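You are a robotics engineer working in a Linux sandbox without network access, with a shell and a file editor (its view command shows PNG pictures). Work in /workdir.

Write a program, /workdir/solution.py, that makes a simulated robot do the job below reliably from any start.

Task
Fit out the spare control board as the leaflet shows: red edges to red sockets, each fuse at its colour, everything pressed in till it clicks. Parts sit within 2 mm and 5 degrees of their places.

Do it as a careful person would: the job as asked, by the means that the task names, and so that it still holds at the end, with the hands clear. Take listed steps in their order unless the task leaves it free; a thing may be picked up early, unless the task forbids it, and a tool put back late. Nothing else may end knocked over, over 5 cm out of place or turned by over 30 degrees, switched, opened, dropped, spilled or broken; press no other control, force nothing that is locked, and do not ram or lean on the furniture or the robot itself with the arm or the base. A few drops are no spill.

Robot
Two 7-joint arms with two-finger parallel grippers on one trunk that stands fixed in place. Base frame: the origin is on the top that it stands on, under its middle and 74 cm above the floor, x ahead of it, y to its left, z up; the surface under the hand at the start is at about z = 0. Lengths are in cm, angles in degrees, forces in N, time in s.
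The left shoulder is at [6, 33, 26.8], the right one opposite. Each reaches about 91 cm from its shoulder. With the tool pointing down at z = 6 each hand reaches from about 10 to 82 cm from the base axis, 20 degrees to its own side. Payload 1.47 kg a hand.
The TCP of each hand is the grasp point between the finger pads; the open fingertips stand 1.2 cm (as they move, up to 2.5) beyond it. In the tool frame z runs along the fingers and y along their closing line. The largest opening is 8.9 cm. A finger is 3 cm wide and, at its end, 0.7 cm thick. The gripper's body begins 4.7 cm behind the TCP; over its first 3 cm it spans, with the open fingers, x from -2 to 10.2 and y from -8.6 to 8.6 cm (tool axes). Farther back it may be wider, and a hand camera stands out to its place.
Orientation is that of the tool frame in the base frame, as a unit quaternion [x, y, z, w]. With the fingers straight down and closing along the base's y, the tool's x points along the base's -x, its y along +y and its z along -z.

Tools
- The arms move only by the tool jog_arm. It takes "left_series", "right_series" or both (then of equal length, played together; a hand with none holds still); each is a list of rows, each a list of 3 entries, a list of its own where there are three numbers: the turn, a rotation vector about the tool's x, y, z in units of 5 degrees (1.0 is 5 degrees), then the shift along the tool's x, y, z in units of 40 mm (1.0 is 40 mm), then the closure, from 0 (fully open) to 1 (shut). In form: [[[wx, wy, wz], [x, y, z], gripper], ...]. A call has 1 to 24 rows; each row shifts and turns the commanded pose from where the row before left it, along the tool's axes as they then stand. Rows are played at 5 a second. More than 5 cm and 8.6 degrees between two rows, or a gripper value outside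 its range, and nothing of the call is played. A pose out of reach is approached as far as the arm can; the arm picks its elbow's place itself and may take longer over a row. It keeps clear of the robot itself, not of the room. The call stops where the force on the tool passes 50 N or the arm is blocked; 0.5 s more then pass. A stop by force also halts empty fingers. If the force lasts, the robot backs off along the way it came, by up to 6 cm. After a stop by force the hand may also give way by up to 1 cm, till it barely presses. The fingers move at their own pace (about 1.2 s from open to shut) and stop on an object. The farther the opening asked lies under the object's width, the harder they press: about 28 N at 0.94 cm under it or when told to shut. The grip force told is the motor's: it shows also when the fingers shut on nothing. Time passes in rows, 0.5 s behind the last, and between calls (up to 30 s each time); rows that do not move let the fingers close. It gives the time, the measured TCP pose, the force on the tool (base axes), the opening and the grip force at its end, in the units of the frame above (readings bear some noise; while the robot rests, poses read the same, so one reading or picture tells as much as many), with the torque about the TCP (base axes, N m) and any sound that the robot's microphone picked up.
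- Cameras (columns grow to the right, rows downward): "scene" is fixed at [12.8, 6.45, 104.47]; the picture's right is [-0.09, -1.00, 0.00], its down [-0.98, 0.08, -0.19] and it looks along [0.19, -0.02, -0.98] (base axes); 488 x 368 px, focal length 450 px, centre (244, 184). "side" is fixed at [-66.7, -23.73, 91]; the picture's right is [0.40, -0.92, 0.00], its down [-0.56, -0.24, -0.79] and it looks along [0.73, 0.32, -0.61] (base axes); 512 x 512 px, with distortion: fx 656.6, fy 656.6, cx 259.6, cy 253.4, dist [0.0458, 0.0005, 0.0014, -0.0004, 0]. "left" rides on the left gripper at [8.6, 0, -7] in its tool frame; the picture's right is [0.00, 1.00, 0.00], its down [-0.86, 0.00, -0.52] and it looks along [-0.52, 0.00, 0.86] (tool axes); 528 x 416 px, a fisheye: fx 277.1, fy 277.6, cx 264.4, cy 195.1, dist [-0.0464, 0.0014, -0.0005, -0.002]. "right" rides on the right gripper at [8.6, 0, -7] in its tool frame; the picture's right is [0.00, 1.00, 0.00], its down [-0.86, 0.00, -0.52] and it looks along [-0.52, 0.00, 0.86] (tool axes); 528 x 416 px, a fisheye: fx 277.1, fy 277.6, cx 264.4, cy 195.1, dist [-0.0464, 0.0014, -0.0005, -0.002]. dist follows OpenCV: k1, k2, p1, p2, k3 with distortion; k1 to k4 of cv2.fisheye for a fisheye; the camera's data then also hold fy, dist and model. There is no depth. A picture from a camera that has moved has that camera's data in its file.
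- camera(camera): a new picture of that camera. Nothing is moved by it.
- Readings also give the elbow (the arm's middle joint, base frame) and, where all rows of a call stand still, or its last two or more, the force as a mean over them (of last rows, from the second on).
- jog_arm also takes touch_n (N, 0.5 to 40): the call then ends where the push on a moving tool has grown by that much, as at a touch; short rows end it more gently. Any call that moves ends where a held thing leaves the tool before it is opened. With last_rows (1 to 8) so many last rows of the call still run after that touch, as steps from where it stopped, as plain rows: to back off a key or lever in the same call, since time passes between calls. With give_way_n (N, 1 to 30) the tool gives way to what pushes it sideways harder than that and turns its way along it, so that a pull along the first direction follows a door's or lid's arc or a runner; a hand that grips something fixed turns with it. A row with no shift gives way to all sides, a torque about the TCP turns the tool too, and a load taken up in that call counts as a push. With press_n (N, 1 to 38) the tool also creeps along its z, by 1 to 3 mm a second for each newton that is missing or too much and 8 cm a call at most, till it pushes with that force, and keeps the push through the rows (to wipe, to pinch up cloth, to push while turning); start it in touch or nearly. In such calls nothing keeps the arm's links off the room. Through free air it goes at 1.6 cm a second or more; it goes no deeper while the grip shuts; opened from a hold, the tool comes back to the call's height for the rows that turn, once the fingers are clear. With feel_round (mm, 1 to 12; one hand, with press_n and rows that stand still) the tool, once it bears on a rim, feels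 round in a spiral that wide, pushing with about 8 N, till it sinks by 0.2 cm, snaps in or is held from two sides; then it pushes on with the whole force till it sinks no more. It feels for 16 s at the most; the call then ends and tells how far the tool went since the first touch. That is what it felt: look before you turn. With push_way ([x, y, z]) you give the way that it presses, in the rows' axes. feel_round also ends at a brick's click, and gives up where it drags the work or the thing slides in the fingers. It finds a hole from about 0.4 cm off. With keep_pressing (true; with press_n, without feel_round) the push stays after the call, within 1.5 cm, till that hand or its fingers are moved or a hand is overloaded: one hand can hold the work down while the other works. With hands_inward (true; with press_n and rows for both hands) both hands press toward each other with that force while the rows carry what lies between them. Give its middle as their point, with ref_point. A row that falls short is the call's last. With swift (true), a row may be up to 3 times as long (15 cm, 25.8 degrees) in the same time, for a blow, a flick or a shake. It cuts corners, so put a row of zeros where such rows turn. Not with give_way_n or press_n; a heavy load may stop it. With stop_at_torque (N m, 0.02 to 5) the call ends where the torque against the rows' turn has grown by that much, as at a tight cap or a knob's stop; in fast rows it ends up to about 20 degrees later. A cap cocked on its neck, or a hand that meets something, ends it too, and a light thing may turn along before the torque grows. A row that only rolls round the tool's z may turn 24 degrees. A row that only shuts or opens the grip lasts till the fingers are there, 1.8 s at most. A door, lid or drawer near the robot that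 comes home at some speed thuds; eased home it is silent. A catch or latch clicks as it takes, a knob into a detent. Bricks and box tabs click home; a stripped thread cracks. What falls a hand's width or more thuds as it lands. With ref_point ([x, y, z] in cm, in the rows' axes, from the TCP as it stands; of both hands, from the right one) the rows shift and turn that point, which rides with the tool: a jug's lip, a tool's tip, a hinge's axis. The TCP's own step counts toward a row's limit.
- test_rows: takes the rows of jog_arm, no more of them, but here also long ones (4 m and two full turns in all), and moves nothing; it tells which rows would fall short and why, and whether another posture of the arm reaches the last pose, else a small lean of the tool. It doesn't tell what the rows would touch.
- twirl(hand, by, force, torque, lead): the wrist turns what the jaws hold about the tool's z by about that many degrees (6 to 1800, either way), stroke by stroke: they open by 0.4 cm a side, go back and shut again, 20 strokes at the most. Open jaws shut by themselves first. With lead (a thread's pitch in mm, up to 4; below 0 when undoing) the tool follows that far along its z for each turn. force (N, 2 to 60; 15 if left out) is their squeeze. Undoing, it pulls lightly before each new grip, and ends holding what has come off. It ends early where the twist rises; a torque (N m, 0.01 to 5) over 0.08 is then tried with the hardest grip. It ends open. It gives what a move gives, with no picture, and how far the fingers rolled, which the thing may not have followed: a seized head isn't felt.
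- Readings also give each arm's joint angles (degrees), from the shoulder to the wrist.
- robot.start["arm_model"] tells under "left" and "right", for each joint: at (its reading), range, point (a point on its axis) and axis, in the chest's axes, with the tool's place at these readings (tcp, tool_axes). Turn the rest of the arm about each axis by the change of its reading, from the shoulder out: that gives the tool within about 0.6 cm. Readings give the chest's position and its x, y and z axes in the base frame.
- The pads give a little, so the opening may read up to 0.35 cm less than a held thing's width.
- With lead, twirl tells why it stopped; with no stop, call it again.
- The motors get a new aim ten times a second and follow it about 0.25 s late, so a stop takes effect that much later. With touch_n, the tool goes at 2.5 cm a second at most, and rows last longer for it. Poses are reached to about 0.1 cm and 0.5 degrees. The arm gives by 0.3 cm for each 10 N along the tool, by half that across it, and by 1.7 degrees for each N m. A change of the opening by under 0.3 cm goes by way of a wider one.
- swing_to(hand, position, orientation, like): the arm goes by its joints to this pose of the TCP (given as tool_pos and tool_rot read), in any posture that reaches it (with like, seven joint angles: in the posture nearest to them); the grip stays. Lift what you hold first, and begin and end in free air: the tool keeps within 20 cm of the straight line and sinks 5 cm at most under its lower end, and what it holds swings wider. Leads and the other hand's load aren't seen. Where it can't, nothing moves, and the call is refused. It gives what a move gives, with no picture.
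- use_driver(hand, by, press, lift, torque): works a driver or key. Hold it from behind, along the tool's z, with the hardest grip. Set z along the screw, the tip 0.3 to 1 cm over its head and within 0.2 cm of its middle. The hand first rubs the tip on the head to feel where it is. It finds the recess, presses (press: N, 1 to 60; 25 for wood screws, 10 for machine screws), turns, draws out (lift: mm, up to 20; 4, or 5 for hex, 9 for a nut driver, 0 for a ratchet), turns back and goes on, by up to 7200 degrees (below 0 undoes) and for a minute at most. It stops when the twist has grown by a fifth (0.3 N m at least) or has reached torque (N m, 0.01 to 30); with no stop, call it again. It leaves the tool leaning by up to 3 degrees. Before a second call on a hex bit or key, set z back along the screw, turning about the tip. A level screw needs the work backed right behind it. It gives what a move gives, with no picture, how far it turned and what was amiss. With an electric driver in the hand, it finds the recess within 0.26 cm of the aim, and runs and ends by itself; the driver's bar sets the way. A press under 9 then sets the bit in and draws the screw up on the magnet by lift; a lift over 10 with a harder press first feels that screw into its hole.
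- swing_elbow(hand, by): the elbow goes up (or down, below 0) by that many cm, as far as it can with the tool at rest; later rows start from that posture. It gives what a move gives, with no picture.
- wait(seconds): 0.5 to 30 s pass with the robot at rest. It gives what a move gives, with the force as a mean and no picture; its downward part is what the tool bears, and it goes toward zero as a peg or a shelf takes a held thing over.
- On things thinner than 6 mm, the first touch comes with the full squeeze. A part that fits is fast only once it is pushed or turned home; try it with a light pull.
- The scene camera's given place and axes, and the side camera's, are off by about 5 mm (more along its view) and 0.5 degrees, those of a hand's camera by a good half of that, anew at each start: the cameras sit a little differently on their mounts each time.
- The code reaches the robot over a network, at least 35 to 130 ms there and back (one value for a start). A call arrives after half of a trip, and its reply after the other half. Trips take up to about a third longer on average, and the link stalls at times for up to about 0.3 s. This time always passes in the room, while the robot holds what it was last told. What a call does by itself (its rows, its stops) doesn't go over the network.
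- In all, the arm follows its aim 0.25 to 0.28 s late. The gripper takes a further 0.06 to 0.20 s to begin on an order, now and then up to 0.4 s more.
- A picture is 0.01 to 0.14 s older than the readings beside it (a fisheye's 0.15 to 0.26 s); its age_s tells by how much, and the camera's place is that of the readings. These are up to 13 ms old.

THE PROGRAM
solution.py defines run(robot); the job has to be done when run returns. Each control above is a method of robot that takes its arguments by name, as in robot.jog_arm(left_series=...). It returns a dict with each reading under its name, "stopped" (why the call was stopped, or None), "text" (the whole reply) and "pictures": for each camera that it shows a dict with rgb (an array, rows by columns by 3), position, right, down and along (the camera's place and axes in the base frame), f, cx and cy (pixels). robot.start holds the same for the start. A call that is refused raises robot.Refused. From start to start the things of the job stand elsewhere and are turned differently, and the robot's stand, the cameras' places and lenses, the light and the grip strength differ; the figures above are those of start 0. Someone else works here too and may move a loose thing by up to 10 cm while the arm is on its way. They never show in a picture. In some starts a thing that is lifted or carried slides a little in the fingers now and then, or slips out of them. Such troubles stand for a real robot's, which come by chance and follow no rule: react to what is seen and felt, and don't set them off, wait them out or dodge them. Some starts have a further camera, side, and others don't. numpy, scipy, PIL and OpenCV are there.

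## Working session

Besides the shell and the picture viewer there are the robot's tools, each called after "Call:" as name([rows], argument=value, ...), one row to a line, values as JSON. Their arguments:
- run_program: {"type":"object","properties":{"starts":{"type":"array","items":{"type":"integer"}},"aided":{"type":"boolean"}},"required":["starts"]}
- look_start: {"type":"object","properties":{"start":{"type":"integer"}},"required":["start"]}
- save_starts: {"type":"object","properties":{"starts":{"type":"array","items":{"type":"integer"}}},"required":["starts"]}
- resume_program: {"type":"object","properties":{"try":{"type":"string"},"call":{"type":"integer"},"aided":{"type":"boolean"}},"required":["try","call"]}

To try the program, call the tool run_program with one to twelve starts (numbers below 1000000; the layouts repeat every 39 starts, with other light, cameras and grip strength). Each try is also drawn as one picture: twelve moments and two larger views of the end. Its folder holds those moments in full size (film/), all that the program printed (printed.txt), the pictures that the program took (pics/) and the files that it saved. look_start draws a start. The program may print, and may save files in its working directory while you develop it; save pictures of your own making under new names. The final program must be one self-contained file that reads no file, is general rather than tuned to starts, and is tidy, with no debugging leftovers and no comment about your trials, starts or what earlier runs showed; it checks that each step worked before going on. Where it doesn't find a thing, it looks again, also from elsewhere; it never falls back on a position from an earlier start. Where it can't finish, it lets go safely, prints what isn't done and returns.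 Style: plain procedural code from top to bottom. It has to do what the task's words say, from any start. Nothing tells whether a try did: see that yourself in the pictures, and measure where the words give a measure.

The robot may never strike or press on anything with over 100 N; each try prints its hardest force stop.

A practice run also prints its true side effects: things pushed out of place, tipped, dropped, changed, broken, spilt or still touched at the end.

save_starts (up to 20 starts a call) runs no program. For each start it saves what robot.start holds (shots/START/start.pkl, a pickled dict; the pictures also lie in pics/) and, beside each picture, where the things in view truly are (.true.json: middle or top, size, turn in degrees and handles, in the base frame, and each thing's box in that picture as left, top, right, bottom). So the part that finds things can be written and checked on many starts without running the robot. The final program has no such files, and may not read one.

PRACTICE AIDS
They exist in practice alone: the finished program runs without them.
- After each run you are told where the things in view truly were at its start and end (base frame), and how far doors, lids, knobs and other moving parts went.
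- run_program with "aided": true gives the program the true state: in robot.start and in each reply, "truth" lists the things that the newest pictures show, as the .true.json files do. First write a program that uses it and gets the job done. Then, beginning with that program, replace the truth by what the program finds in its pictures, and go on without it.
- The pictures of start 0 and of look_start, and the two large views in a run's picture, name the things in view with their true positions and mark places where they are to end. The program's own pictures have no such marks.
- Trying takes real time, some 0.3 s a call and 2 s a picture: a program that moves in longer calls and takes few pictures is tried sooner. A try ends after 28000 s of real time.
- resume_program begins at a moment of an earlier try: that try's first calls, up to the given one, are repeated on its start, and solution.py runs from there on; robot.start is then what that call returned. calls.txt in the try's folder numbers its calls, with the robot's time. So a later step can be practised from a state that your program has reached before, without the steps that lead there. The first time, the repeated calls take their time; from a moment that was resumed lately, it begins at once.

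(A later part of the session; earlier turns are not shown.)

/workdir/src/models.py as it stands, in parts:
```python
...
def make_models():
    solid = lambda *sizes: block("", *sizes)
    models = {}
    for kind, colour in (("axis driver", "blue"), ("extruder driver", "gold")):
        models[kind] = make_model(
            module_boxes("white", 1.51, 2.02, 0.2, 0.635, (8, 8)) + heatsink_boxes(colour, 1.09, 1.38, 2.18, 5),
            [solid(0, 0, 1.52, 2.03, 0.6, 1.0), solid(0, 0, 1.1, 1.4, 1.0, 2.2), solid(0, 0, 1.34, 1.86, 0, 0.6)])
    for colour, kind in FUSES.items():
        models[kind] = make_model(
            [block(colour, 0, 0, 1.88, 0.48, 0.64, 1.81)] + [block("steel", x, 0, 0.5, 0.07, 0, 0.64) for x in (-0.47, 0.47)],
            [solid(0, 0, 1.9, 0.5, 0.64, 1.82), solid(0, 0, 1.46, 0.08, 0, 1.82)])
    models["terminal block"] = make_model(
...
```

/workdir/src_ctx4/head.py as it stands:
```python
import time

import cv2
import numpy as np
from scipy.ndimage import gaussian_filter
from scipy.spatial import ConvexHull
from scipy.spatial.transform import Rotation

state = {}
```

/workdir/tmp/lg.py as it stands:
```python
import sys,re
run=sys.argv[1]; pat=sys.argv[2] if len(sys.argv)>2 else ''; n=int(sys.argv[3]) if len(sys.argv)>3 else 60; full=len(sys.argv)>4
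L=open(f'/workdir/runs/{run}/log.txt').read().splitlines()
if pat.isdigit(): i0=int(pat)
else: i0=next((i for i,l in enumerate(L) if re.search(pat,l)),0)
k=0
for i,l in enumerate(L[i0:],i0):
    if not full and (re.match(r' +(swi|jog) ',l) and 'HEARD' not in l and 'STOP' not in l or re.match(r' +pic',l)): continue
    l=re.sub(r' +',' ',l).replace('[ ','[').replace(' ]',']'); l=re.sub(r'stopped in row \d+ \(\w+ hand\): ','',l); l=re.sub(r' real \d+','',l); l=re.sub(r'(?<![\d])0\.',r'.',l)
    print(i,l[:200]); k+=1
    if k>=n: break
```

```bash
cd /workdir && for s in 0 2 7 14; do echo == $s; python tmp/lg.py 014_start$s 0 500 | sed '/PLAN red fuse/,$d' | grep "PLAN\|pushed\|left the tool\|SEATED\|snap" | sed 's/up \[[^]]*\]//; s/\[err[^t]*//; s/tip \[[^]]*\]//; s/ sh .*//; s/axis driver//; s/pushed tool off/push/; s/jog . t [0-9.]* \[[^]]*\] lean [0-9]* gap [0-9.]*//' | awk '/PLAN/{printf "\n"} {$1=""; printf "%s |", $0}' | cut -c1-330; echo; done
```

```text
== 0

 PLAN [-.44 12.44 1.05] tilt 0] FIT left cost .51 grip 1,1 lean -5 -> -5 short .00 to [-5.7 2.5 1.8] | swi l t 126.5 [-1.09 11.63 8.98] lean 5 gap .0 F [.9, 2.0, .4] dq 85 STOP stopped (left hand): the held thing left the tool |
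 PLAN [-15.02 -7.8 1.08] tilt 0] FIT left cost .41 grip 1,0 lean 0 -> 0 short .00 to [-5.7 2.5 1.8] | F [-2.1, -.8, 7.6] HEARD snap | push [-.03 .12 .01 .49 .01 -.18] | SEATED? [-5.64 2.51 2.89] tilt 0] side .06 height .00 angle 1.8 |
 PLAN [-12.98 3.25 1.64] tilt 0] FIT left cost .48 grip 1,1 lean 1 -> 1 short .00 to [-3.6 2.5 1.8] | F [-2.4, .1, 6.0] HEARD snap | push [.02 .09 -.11 .21 .09 .09] | SEATED? [-3.59 2.49 2.9] tilt 0] side .01 height .01 angle .3 |
 PLAN [7.49 -9.99 1.09] tilt 0] FIT left cost .94 grip 1,1 lean -15 -> -15 short .00 to [-1.5 2.5 1.8] | F [-.7, -.2, 1.1] STOP touch HEARD snap | push [-.18 .01 .01 -.07 .03 .34] | SEATED? [-1.5 2.56 2.9] tilt 0] side .06 height .01 angle 1.3 |
 PLAN [-.26 12.23 1.11] tilt 0] FIT left cost .53 grip 1,1 lean 5 -> 6 short .00 to [.6 2.5 1.8] | F [-.8, -.3, .9] STOP touch HEARD snap | push [.07 .09 .22 .08 .05 -.08] | SEATED? [.59 2.48 2.9] tilt 0] side .03 height .01 angle .9 |
 PLAN extruder driver [-21.35 18.96 1.14] tilt 0] FIT left cost 1.32 grip 1,1 lean -19 -> -15 short .00 to [2.7 2.5 1.8] | swi l t 346.7 [2.69 2.46 11.25] lean 15 gap .04 F [-.7, -.4, .0] dq 0 STOP stopped (left hand): the held thing left the tool | F [.6, -.2, .6] STOP the held thing left the tool |
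 PLAN extruder driver [-11.09 7.65 .72] tilt 100] down left cost 8.59 grip 0,1 lean 1 -> -10 short .00 to [-36.17 4.29 .76] |
 PLAN extruder driver [-36.67 3.44 .75] tilt 90] down left cost 4.26 grip 1,1 lean 56 -> -34 short .00 to [-39.2 -1.4 .] |
 PLAN extruder driver [-36.85 3.29 .65] tilt 100] down left cost 4.79 grip 1,1 lean 60 -> -32 short .00 to [-39.2 4.6 .] |
 PLAN extruder driver [-36.94 3.07 .57] tilt 100] down left cost 5.08 grip 1,1 lean 57 -> -37 short .00 to [-40.4 -.2 .] |
 PLAN extruder driver [-40.46 -.34 1.1] tilt 8] FIT left cost .67 grip 1,1 lean 1 -> 1 short .00 to [2.7 2.5 1.8] | F [.8, .0, .6] STOP touch HEARD snap | push [-.13 .08 .03 -.33 .26 -.01] | SEATED? extruder driver [2.73 2.52 2.91] tilt 0] side .04 height .02 angle .5 |

== 2

 PLAN [-20.36 13.01 1.05] tilt 0] FIT left cost .76 grip 1,0 lean 0 -> 0 short .00 to [-5.7 2.5 1.8] | F [-2.8, 5.0, 9.0] HEARD snap | push [-.04 -.06 -.09 -.31 .21 .28] | SEATED? [-5.64 2.6 2.89] tilt 0] side .11 height -.00 angle 2.4 |
 PLAN [-17.37 -10.74 1.28] tilt 0] down left cost 11.17 grip 1,0 lean -41 -> -12 short .00 to [-27.78 -11.3 1.02] |
 PLAN [-16.93 -10.62 .99] tilt 0] FIT left cost .58 grip 1,1 lean 5 -> 5 short .00 to [-3.6 2.5 1.8] | F [-.8, 1.8, 6.3] HEARD snap | push [-.08 .01 -.1 -.25 .12 -.23] | SEATED? [-3.53 2.45 2.89] tilt 0] side .08 height .00 angle .9 |
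 PLAN [-33.49 3.78 .69] tilt 100] None |
 PLAN [-33.49 3.73 .62] tilt 100] down left cost 10.96 grip 1,1 lean -36 -> 65 short .24 to [-16.4 -12.2 .01] |
 PLAN [-16.44 -12.19 1.52] tilt 4] FIT left cost .84 grip 1,1 lean -5 -> -5 short .00 to [-1.5 2.5 1.8] | push [.09 .12 .21 .12 .05 -.06] | SEATED? [-1.47 2.48 2.75] tilt 52] side .04 height -.14 angle 6.8 | SEATED? [-1.37 2.71 2.79] tilt 52] side .25 height -.10 angle 5.9 | SEATED? [-1.58 2.71 2.83] tilt 52] side .22 height -.0
 PLAN [-1.39 2.85 2.68] tilt 52] FIT left cost 2.18 grip 1,1 lean -38 -> 15 short .00 to [-1.5 2.5 1.8] |
 PLAN [-1.53 2.86 2.52] tilt 52] FIT left cost 3.55 grip 1,1 lean -38 -> 17 short .01 to [-1.5 2.5 1.8] | push [-. -.02 -.28 .13 .4 .04] | SEATED? [-1.47 2.61 2.78] tilt 0] side .11 height -.11 angle 2.7 | F [-.5, .2, 1.7] STOP touch HEARD snap | SEATED? [-1.45 2.55 2.73] tilt 0] side .07 height -.16 angle 2.2 |
 PLAN [-1.14 11.98 1.07] tilt 0] FIT right cost .70 grip 1,1 lean 5 -> 5 short .00 to [.6 2.5 1.8] | F [-3.2, -3.0, 6.2] HEARD snap | push [.01 -.16 . .22 -.2 -.23] | SEATED? [.59 2.55 2.89] tilt 0] side .05 height -.00 angle 1.3 |
 PLAN extruder driver [-9.13 -10.9 1.11] tilt 0] FIT right cost .79 grip 1,1 lean 5 -> 5 short .00 to [2.7 2.5 1.8] | F [-.6, -1.5, 9.7] HEARD snap | push [-.17 -.14 .27 -.19 .21 -.34] | SEATED? extruder driver [2.7 2.56 2.89] tilt 0] side .06 height .00 angle 1.4 |

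== 7

 PLAN [-21.54 -4.15 1.6] tilt 0] FIT left cost .90 grip 1,0 lean -25 -> -25 short .00 to [-5.7 2.5 1.8] | push [-.05 .07 .41 .1 -.17 -.05] | F [2.1, -.3, -.1] STOP touch HEARD snap | push [.03 -.05 -.03 -.06 .11 .33] | SEATED? [-5.69 2.59 2.89] tilt 0] side .09 height .00 angle 3.3 |
 PLAN [-33.35 -.47 1.01] tilt 0] FIT left cost .80 grip 1,1 lean 15 -> 15 short .00 to [-3.6 2.5 1.8] | F [-2.9, .4, 8.4] HEARD snap | push [-. .07 -.1 -.17 .24 .28] | SEATED? [-3.72 2.55 2.89] tilt 0] side .13 height .00 angle 1.0 |
 PLAN [-12.84 2.48 1.6] tilt 0] FIT left cost .83 grip 1,1 lean -15 -> -15 short .00 to [-1.5 2.5 1.8] | F [-.7, -.2, 3.3] HEARD snap | push [-.05 .03 -.08 -.01 -.43 .15] | SEATED? [-1.31 2.58 2.89] tilt 0] side .21 height .00 angle 1.1 | SEATED? [-1.3 2.6 2.93] tilt 0] side .23 height .04 angle 1.4 | SEATED? [-1.34 2.6 2.96] ti
 PLAN [3.79 -8.09 1.08] tilt 0] FIT right cost .81 grip 1,1 lean 5 -> 5 short .00 to [.6 2.5 1.8] | F [-2.1, -4.3, 5.4] HEARD snap | push [.11 .01 -.03 -.13 -.01 -.25] | SEATED? [.6 2.53 2.89] tilt 0] side .03 height .00 angle .4 |
 PLAN extruder driver [-21.75 -8.66 1.04] tilt 0] FIT right cost 2.95 grip 1,1 lean 35 -> 35 short .00 to [2.7 2.5 1.8] | F [-2.4, -3.0, 7.7] HEARD snap | push [.01 -.01 -.01 .06 .26 .01] | SEATED? extruder driver [2.64 2.5 2.9] tilt 0] side .06 height .01 angle 2.8 |

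== 14

 PLAN [-5.8 14.29 1.02] tilt 0] FIT left cost .64 grip 1,0 lean 0 -> 0 short .00 to [-5.7 2.5 1.8] | F [-3.0, 2.3, 4.0] HEARD snap | push [. -.06 -.06 -.25 . -.02] | SEATED? [-5.72 2.55 2.89] tilt 0] side .06 height .00 angle 1.9 |
 PLAN [-18. 15.35 1.01] tilt 0] FIT left cost .66 grip 1,1 lean -5 -> -5 short .00 to [-3.6 2.5 1.8] | F [.3, .6, .6] STOP touch HEARD snap | push [-.05 .02 -.02 -.34 .23 .16] | SEATED? [-3.57 2.51 2.9] tilt 0] side .03 height .01 angle .8 |
 PLAN [-28.82 11.64 .66] tilt 100] down left cost 10.22 grip 1,1 lean -35 -> 65 short .00 to [-27.2 -18.2 -.02] |
 PLAN [-28.82 11.64 .66] tilt 100] down left cost 10.56 grip 1,1 lean -35 -> 65 short .01 to [-35.6 -9.8 -.02] |
 PLAN [-28.82 11.64 .66] tilt 100] down left cost 10.97 grip 1,1 lean -35 -> 65 short .15 to [-26. -19.4 -.02] |
 PLAN [-12.13 2.6 .66] tilt 100] down left cost 8.68 grip 0,1 lean -4 -> -16 short .00 to [-22.21 -24.33 .74] |
 PLAN [-22.35 -25.42 .84] tilt 91] down left cost 4.39 grip 1,1 lean 55 -> -35 short .00 to [-24.8 -25.4 -.02] |
 PLAN [-24.82 -25.3 1.43] tilt 9] FIT left cost .83 grip 1,1 lean 5 -> 5 short .00 to [-1.5 2.5 1.8] | push [-.13 .08 .26 .17 .05 -.01] | SEATED? [-1.59 2.57 3.01] tilt 52] side .11 height .12 angle 2.9 | SEATED? [-1.6 2.65 2.97] tilt 52] side .18 height .08 angle .7 | SEATED? [-1.39 2.6 3.31] tilt 52] side .14 height .42 angle 
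 PLAN [-1.5 2.49 2.97] tilt 52] FIT left cost 4.61 grip 1,0 lean -32 -> 26 short .00 to [-1.5 2.5 1.8] |
 PLAN [-28.83 11.66 .69] tilt 100] down left cost 11.94 grip 1,1 lean -35 -> 65 short .17 to [-36.8 -18.2 -.02] |
 PLAN [-28.83 11.66 .69] tilt 100] None |
 PLAN [-28.8 11.66 .67] tilt 100] FIT left cost 13.47 grip 1,1 lean -34 -> 65 short .00 to [-1.5 2.5 1.8] |
 PLAN [-1.5 2.62 2.62] tilt 52] FIT right cost 3.19 grip 1,1 lean 26 -> -25 short .05 to [-1.5 2.5 1.8] | F [-2.2, -1.9, 8.3] HEARD snap | push [.01 -.02 .03 .4 .02 -.03] | SEATED? [-1.5 2.51 2.9] tilt 0] side .01 height .01 angle .6 |
 PLAN [-28.82 11.66 .7] tilt 100] None |
 PLAN [-28.82 11.63 .68] tilt 100] FIT left cost 10.17 grip 1,1 lean -35 -> 65 short .22 to [.6 2.5 1.8] |
 PLAN [-28.82 11.63 .68] tilt 100] down left cost 11.22 grip 1,1 lean -35 -> 65 short .09 to [-36.8 13. -.03] |
 PLAN [-28.82 11.65 .67] tilt 100] down left cost 9.98 grip 1,1 lean -34 -> 65 short .00 to [-33.2 -15.8 -.02] |
 PLAN [-28.78 11.67 .69] tilt 100] FIT left cost 10.54 grip 1,1 lean -34 -> 65 short .13 to [.6 2.5 1.8] | push [.16 -.1 .61 .37 .25 .1] | push [.15 .06 .06 -.08 -.03 -.04] | SEATED? [.84 2.48 2.92] tilt 0] side .24 height .03 angle .5 | F [.0, .7, .8] STOP touch HEARD snap | SEATED? [.77 2.5 2.9] tilt 0] side .17 height .01 ang
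 PLAN extruder driver [-20.78 -12.27 1.01] tilt 0] FIT left cost .45 grip 1,1 lean -1 -> 0 short .00 to [2.7 2.5 1.8] | F [-1.3, -.3, 1.2] STOP touch HEARD snap | push [-.01 -.04 .1 -.15 -.03 -.08] | SEATED? extruder driver [2.72 2.53 2.9] tilt 0] side .04 height .01 angle .8 |
```

```bash
cd /workdir && ls && cat mk.py && wc -l src/*.py 2>/dev/null || ls *.py
```

```text
mk.py
pics
runs
shots
solution.py
src
src_ctx3
src_ctx4
start0
tmp
import sys,re
FILES='head geom models arm motion vision views search parts grasp plan finding job'.split()
final='final' in sys.argv
src=''.join(open(f'/workdir/src/{f}.py').read().rstrip()+'\n\n\n' for f in FILES+([] if final else ['dev']+sys.argv[1:]))
if final: src=re.sub(r'^ *trace\(.*\)\n','',src,flags=re.M).rstrip()+'\n'
open('/workdir/solution.py','w').write(src); compile(src,'s','exec'); print(len(src.splitlines()),'lines')
   263 src/arm.py
    65 src/dev.py
    44 src/dev2.py
    67 src/devlib.py
    24 src/e1.py
    35 src/e2.py
    20 src/e3.py
    30 src/e4.py
    15 src/e5.py
    20 src/e6.py
    26 src/e7.py
    42 src/e8.py
    32 src/ex.py
   251 src/finding.py
   100 src/geom.py
   107 src/grasp.py
     9 src/head.py
   276 src/job.py
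   141 src/models.py
   126 src/motion.py
   219 src/parts.py
   120 src/plan.py
    56 src/pmodels.py
   134 src/search.py
   104 src/views.py
   232 src/vision.py
    14 src/x1.py
    22 src/x2.py
  2594 total
```

```bash
cd /workdir; cat src/head.py src/geom.py src/models.py
```

```text
import time

import cv2
import numpy as np
from scipy.ndimage import gaussian_filter
from scipy.spatial.transform import Rotation

state = {}

# ---------------------------------------------------------------- geometry

UP = np.array([0.0, 0.0, 1.0])
POINT_DOWN = np.diag([-1.0, 1.0, -1.0])


def unit(v):
    return np.asarray(v, float) / (np.linalg.norm(v) + 1e-12)


def turn(axis, degrees):
    axis = np.eye(3)["xyz".index(axis)] if isinstance(axis, str) else unit(axis)
    return cv2.Rodrigues(axis * np.radians(degrees))[0]


def frame(rot=None, pos=(0, 0, 0)):
    T = np.eye(4)
    T[:3, :3] = np.eye(3) if rot is None else rot
    T[:3, 3] = pos
    return T


def inverse(T):
    return frame(T[:3, :3].T, -T[:3, :3].T @ T[:3, 3])


def apply(T, points):
    return np.asarray(points, float) @ T[:3, :3].T + T[:3, 3]


def shifted(T, by):
    return frame(T[:3, :3], T[:3, 3] + by)


def rotation_vector(rot):
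    return Rotation.from_matrix(rot).as_rotvec()


def nudged(T, step):
    """T shifted by step[:3] and turned about its own origin by step[3:], both in the outer axes."""
    return frame(cv2.Rodrigues(np.array(step[3:], float))[0] @ T[:3, :3], T[:3, 3] + step[:3])


def difference(A, B):
    """The step that nudges B onto A."""
    return np.r_[A[:3, 3] - B[:3, 3], rotation_vector(A[:3, :3] @ B[:3, :3].T)]


def apart(A, B):
    step = difference(A, B)
    return np.linalg.norm(step[:3]), np.degrees(np.linalg.norm(step[3:]))


def heading(T, axis=0):
    return np.degrees(np.arctan2(T[1, axis], T[0, axis]))


# ---------------------------------------------------------------- cameras


def camera_frame(picture):
    u, _, vt = np.linalg.svd(np.column_stack([picture["right"], picture["down"], picture["along"]]))
    return frame(u @ vt, picture["position"])


def lens_of(picture):
    return {"f": np.array([picture["f"], picture.get("fy", picture["f"])]),
            "centre": np.array([picture["cx"], picture["cy"]]),
            "dist": np.array(picture.get("dist", np.zeros(5)), float),
            "fisheye": picture.get("model") == "fisheye"}


def project(lens, points):
    """Pixels of points given in the camera's frame."""
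    points = np.asarray(points, float)
    k = lens["dist"]
    if lens["fisheye"]:
        radius = np.hypot(points[..., 0], points[..., 1]) + 1e-9
        angle = np.minimum(np.arctan2(radius, points[..., 2]), 1.45)
        a2 = angle * angle
        scale = angle * (1 + a2 * (k[0] + a2 * (k[1] + a2 * (k[2] + a2 * k[3])))) / radius
        flat = points[..., :2] * scale[..., None]
    else:
        flat = points[..., :2] / np.maximum(points[..., 2:], 1e-3)
        r2 = np.minimum((flat ** 2).sum(-1, keepdims=True), 4.0)
        flat = flat * (1 + r2 * (k[0] + r2 * k[1]))
    return flat * lens["f"] + lens["centre"]


def rays(lens, pixels):
    """Unit directions, in the camera's frame, through these pixels."""
    flat = (np.asarray(pixels, float) - lens["centre"]) / lens["f"]
    radius = np.hypot(flat[..., 0], flat[..., 1]) + 1e-9
    k = lens["dist"] if lens["fisheye"] else np.r_[lens["dist"][:2], 0, 0]
    a = radius
    for _ in range(6):
        a2 = np.minimum(a * a, 2.2)
        a = radius / (1 + a2 * (k[0] + a2 * (k[1] + a2 * (k[2] + a2 * k[3]))))
    angle = a if lens["fisheye"] else np.arctan(a)
    return np.concatenate([flat * (np.sin(angle) / radius)[..., None], np.cos(angle)[..., None]], -1)
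# ---------------------------------------------------------------- the things, as boxes (cm)
# Each part has its origin under its middle at the tips of its pins, with its red edge toward -x.
# The board's x runs to the right as seen from its front, its y toward the leaflet.

COLOURS = {
    "blue": (0.14, 0.2, 0.7), "gold": (0.7, 0.47, 0.06), "sky": (0.13, 0.42, 0.72), "yellow": (0.8, 0.65, 0.1),
    "red": (0.68, 0.14, 0.14), "green": (0.2, 0.58, 0.25), "plug": (0.12, 0.4, 0.15), "purple": (0.25, 0.17, 0.45),
    "orange": (0.7, 0.28, 0.07), "white": (0.7, 0.7, 0.68), "black": (0.1, 0.1, 0.1), "steel": (0.65, 0.65, 0.65),
    "pin": (0.55, 0.4, 0.15), "solder": (0.7, 0.6, 0.35), "red hole": (0.25, 0.03, 0.03),
    "black hole": (0.03, 0.03, 0.03), "chip": (0.16, 0.16, 0.16), "pcb": (0.1, 0.32, 0.2),
    "shade": (0.2, 0.2, 0.2), "plate": (0.38, 0.39, 0.41), "grey": (0.56, 0.56, 0.57), "paper": (0.72, 0.7, 0.66)}
PITCH, PCB_TOP, SOCKET_TOP = 0.254, 1.56, 2.39
DRIVER_XS = (-5.7, -3.6, -1.5, 0.6, 2.7)
FUSE_YS = (-0.8, -2.4, -4.0)
FUSES = {"red": "red fuse", "sky": "blue fuse", "yellow": "yellow fuse"}
# The board's pin sockets: (colour, x, y, pins).
SOCKETS = ([(colour, x + side, 2.5, 8) for x in DRIVER_XS for colour, side in (("red", -0.635), ("black", 0.635))]
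           + [("red", -6.2, -2.6, 13), ("black", -1.6, -2.6, 10), ("red", 0.81, -2.6, 7), ("black", 2.59, -2.6, 7)])


def block(material, x, y, width, depth, z0, z1):
    return (material, x - width / 2, x + width / 2, y - depth / 2, y + depth / 2, z0, z1)


def spaced(count, pitch):
    return (np.arange(count) - (count - 1) / 2) * pitch


def ring(material, x, y, width, depth, wall, z0, z1):
    return ([block(material, x + side * (width - wall) / 2, y, wall, depth, z0, z1) for side in (-1, 1)]
            + [block(material, x, y + side * (depth - wall) / 2, width, wall, z0, z1) for side in (-1, 1)])


def module_boxes(colour, width, depth, edge, row_x, pins):
    """A small circuit board with a red edge, standing on a red and a black row of pins."""
    boxes = [block(colour, 0, 0, width, depth, 0.85, 1.0), block("red", (edge - width) / 2, 0, edge, depth, 1.0, 1.005)]
    for material, x, count in zip(("red", "black"), (-row_x, row_x), pins):
        boxes.append(block(material, x, 0, 0.24, count * PITCH - 0.01, 0.6, 0.85))
        for y in spaced(count, PITCH):
            boxes += [block("pin", x, y, 0.045, 0.045, 0, 0.6), block("solder", x, y, 0.08, 0.08, 1.0, 1.03)]
    return boxes


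def heatsink_boxes(colour, width, depth, top, fins):
    return ([block(colour, 0, 0, width, depth, 1.0, 1.29)]
            + [block(colour, x, 0, 0.094, depth, 1.29, top) for x in spaced(fins, (width - 0.094) / (fins - 1))])


def board_boxes():
    boxes = [block("plate", 0.11, 0, 19.92, 13.14, 0, 0.58), block("pcb", 0.11, 0, 16.42, 10.45, 1.4, PCB_TOP),
             block("shade", 0.11, 0, 16, 10, 0.58, 1.4)]
    for colour, x, y, pins in SOCKETS:
        length = pins * PITCH + 0.135
        boxes += ring(colour, x, y, 0.39, length, 0.08, PCB_TOP, SOCKET_TOP)
        boxes += [block(colour, x, y + rib, 0.38, 0.06, PCB_TOP, SOCKET_TOP - 0.07) for rib in spaced(pins - 1, PITCH)]
        boxes.append(block(colour + " hole", x, y, 0.37, length - 0.02, PCB_TOP, SOCKET_TOP - 0.09))
    boxes += [block("chip", x, 0.86, 0.5, 0.4, PCB_TOP, PCB_TOP + 0.03) for x in DRIVER_XS]
    for x in (-7.15, 4.15):
        boxes += ring("black", x, 2.5, 0.71, 2.78, 0.13, PCB_TOP, 2.18)
    boxes += ring("green", 6.3, 2.7, 2.49, 1.37, 0.11, PCB_TOP, 2.48) + [("green", 5.1, 5.75, 2.97, 3.35, PCB_TOP, 2.4)]
    for y, colour in zip(FUSE_YS, FUSES):
        boxes += ring("black", 6.2, y, 2.05, 0.65, 0.2, PCB_TOP, SOCKET_TOP)
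        boxes += [block("black hole", 6.2, y, 2.0, 0.6, PCB_TOP, SOCKET_TOP - 0.05),
                  block(colour, 4.79, y, 0.6, 0.6, PCB_TOP, PCB_TOP + 0.01)]
    return boxes


def make_model(boxes, solids=None):
    """A drawable model from rows of (material, x0, x1, y0, y1, z0, z1); solids are its coarser shape."""
    spans = np.array([box[1:] for box in boxes], float).reshape(-1, 3, 2)
    lo, hi = spans.min(2), spans.max(2)
    names = sorted({box[0] for box in boxes})
    coarse = np.array([box[1:] for box in solids or boxes], float).reshape(-1, 3, 2)
    return {"lo": lo, "hi": hi, "corners": lo[:, None] + SIGNS * (hi - lo)[:, None],
            "bounds": (lo.min(0), hi.max(0)), "names": names,
            "material": np.array([names.index(box[0]) for box in boxes]),
            "colours": np.array([COLOURS[name] for name in names], float),
            "centres": coarse.mean(2), "halves": np.ptp(coarse, axis=2) / 2}


def make_models():
    solid = lambda *sizes: block("", *sizes)
    models = {}
    for kind, colour in (("axis driver", "blue"), ("extruder driver", "gold")):
        models[kind] = make_model(
            module_boxes("white", 1.51, 2.02, 0.2, 0.635, (8, 8)) + heatsink_boxes(colour, 1.09, 1.38, 2.18, 5),
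            [solid(0, 0, 1.52, 2.03, 0.6, 1.0), solid(0, 0, 1.1, 1.4, 1.0, 2.2), solid(0, 0, 1.34, 1.86, 0, 0.6)])
    for colour, kind in FUSES.items():
        models[kind] = make_model(
            [block(colour, 0, 0, 1.88, 0.48, 0.64, 1.81)] + [block("steel", x, 0, 0.5, 0.07, 0, 0.64) for x in (-0.47, 0.47)],
            [solid(0, 0, 1.9, 0.5, 0.64, 1.82), solid(0, 0, 1.46, 0.08, 0, 1.82)])
    models["terminal block"] = make_model(
        [block("green", 0, 0, 2.28, 1.28, 0.9, 2.24), ("plug", -0.5, 1.05, -0.485, 0.485, 0, 0.9),
         ("plug", -1.05, -0.5, -0.485, 0.17, 0, 0.9)]
        + [block("black", x, -0.64, 0.33, 0.01, 1.22, 1.71) for x in spaced(4, 0.51)]
        + [block("steel", x, 0.1, 0.25, 0.25, 2.24, 2.25) for x in spaced(4, 0.51)],
        [solid(0, 0, 2.3, 1.3, 0.9, 2.25), solid(0, 0, 2.1, 0.97, 0, 0.9)])
    models["radio module"] = make_model(
        module_boxes("black", 2.09, 2.8, 0.24, 0.89, (7, 7)) + [block("steel", 0, -0.3, 1.42, 1.74, 1.0, 1.42)],
        [solid(0, 0, 2.1, 2.8, 0.85, 1.0), solid(0, -0.3, 1.44, 1.76, 1.0, 1.42), solid(0, 0, 2.03, 1.8, 0, 0.85)])
    models["host module"] = make_model(
        module_boxes("purple", 5.49, 3.97, 0.31, 2.3, (13, 10)) + heatsink_boxes("steel", 3.39, 2.99, 2.1, 11),
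        [solid(0, 0, 5.5, 4.0, 0.85, 1.0), solid(0, 0, 3.4, 3.0, 1.0, 2.1), solid(0, 0, 4.85, 3.3, 0, 0.85)])
    fan = [block("orange", 0, 0, 11.88, 4.18, 2.73, 2.98)]
    for side in (-1, 1):
        fan += [block("orange", side * 5.65, 0, 0.58, 4.18, 0.6, 2.73), block("orange", side * 5.65, 0, 0.3, 2.4, 0, 0.6),
                block("black", side * 2.6, 0, 3.98, 3.98, 2.98, 3.98)]
    models["fan bridge"] = make_model(fan)
    plate = block("grey", 0, 0, 17, 11, 0, 0.52)
    models["driver holder"] = make_model(
        [plate] + [block("grey", 2.78 * k, 2.8 if k % 2 else -2.8, 1.02, 1.8, 0.5, 1.32) for k in range(-2, 3)])
    models["module holder"] = make_model(
        [plate, block("grey", -3.85, 2.45, 4.3, 3, 0.5, 1.35), block("grey", 4.78, 2.45, 1.55, 2.2, 0.5, 1.35)]
        + [block("grey", 2.22 + x, -3.1, 2.3, 0.8, 0.5, 1.41) for x in spaced(3, 4.03)])
    models["board"] = make_model(
        board_boxes(),
        [solid(0.11, 0, 19.95, 13.15, 0, 0.65), solid(0.11, 0, 16.45, 10.45, 0.6, PCB_TOP + 0.03), solid(6.3, 2.7, 2.5, 1.4, 1, 2.48)]
        + [solid(x, y, 0.42, pins * PITCH + 0.14, 1, SOCKET_TOP) for _, x, y, pins in SOCKETS]
        + [solid(x, 2.5, 0.72, 2.8, 1, 2.2) for x in (-7.15, 4.15)]
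        + [solid(6.2, y, 2.06, 0.66, 1, SOCKET_TOP) for y in FUSE_YS])
    return models


SIGNS = np.array([[x, y, z] for x in (0, 1) for y in (0, 1) for z in (0, 1)])
MODELS = make_models()

BENCH = (make_model([("grey", -300, 300, -300, 300, -20, 0)]), np.eye(4))

# The ways to grip each kind: (number of the solid, axis along which the fingers close).
GRIPS = {"axis driver": [(1, 1), (1, 0), (0, 1), (0, 0)], "extruder driver": [(1, 1), (1, 0), (0, 1), (0, 0)],
         **{kind: [(0, 0), (0, 1), (1, 2)] for kind in FUSES.values()},
         "terminal block": [(0, 0), (0, 1)], "radio module": [(0, 1), (0, 0)],
         "host module": [(1, 1), (1, 0), (0, 1)], "fan bridge": [(0, 1)]}
# The leaflet's steps: kind, seated place on the board, and height of the rim that the pins meet first.
STEPS = ([("axis driver", (x, 2.5, 1.8), SOCKET_TOP) for x in DRIVER_XS[:4]]
         + [("extruder driver", (DRIVER_XS[4], 2.5, 1.8), SOCKET_TOP)]
         + [(kind, (6.2, y, 1.75), SOCKET_TOP) for kind, y in zip(FUSES.values(), FUSE_YS)]
         + [("terminal block", (6.3, 2.7, 1.57), 2.48), ("radio module", (1.7, -2.6, 1.8), SOCKET_TOP),
            ("host module", (-3.9, -2.6, 1.8), SOCKET_TOP), ("fan bridge", (-1.5, 2.5, 1.58), 2.18)])
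COUNTS = {kind: sum(step[0] == kind for step in STEPS) for kind, _, _ in STEPS}
EITHER_WAY_ROUND = (*FUSES.values(), "fan bridge")
```

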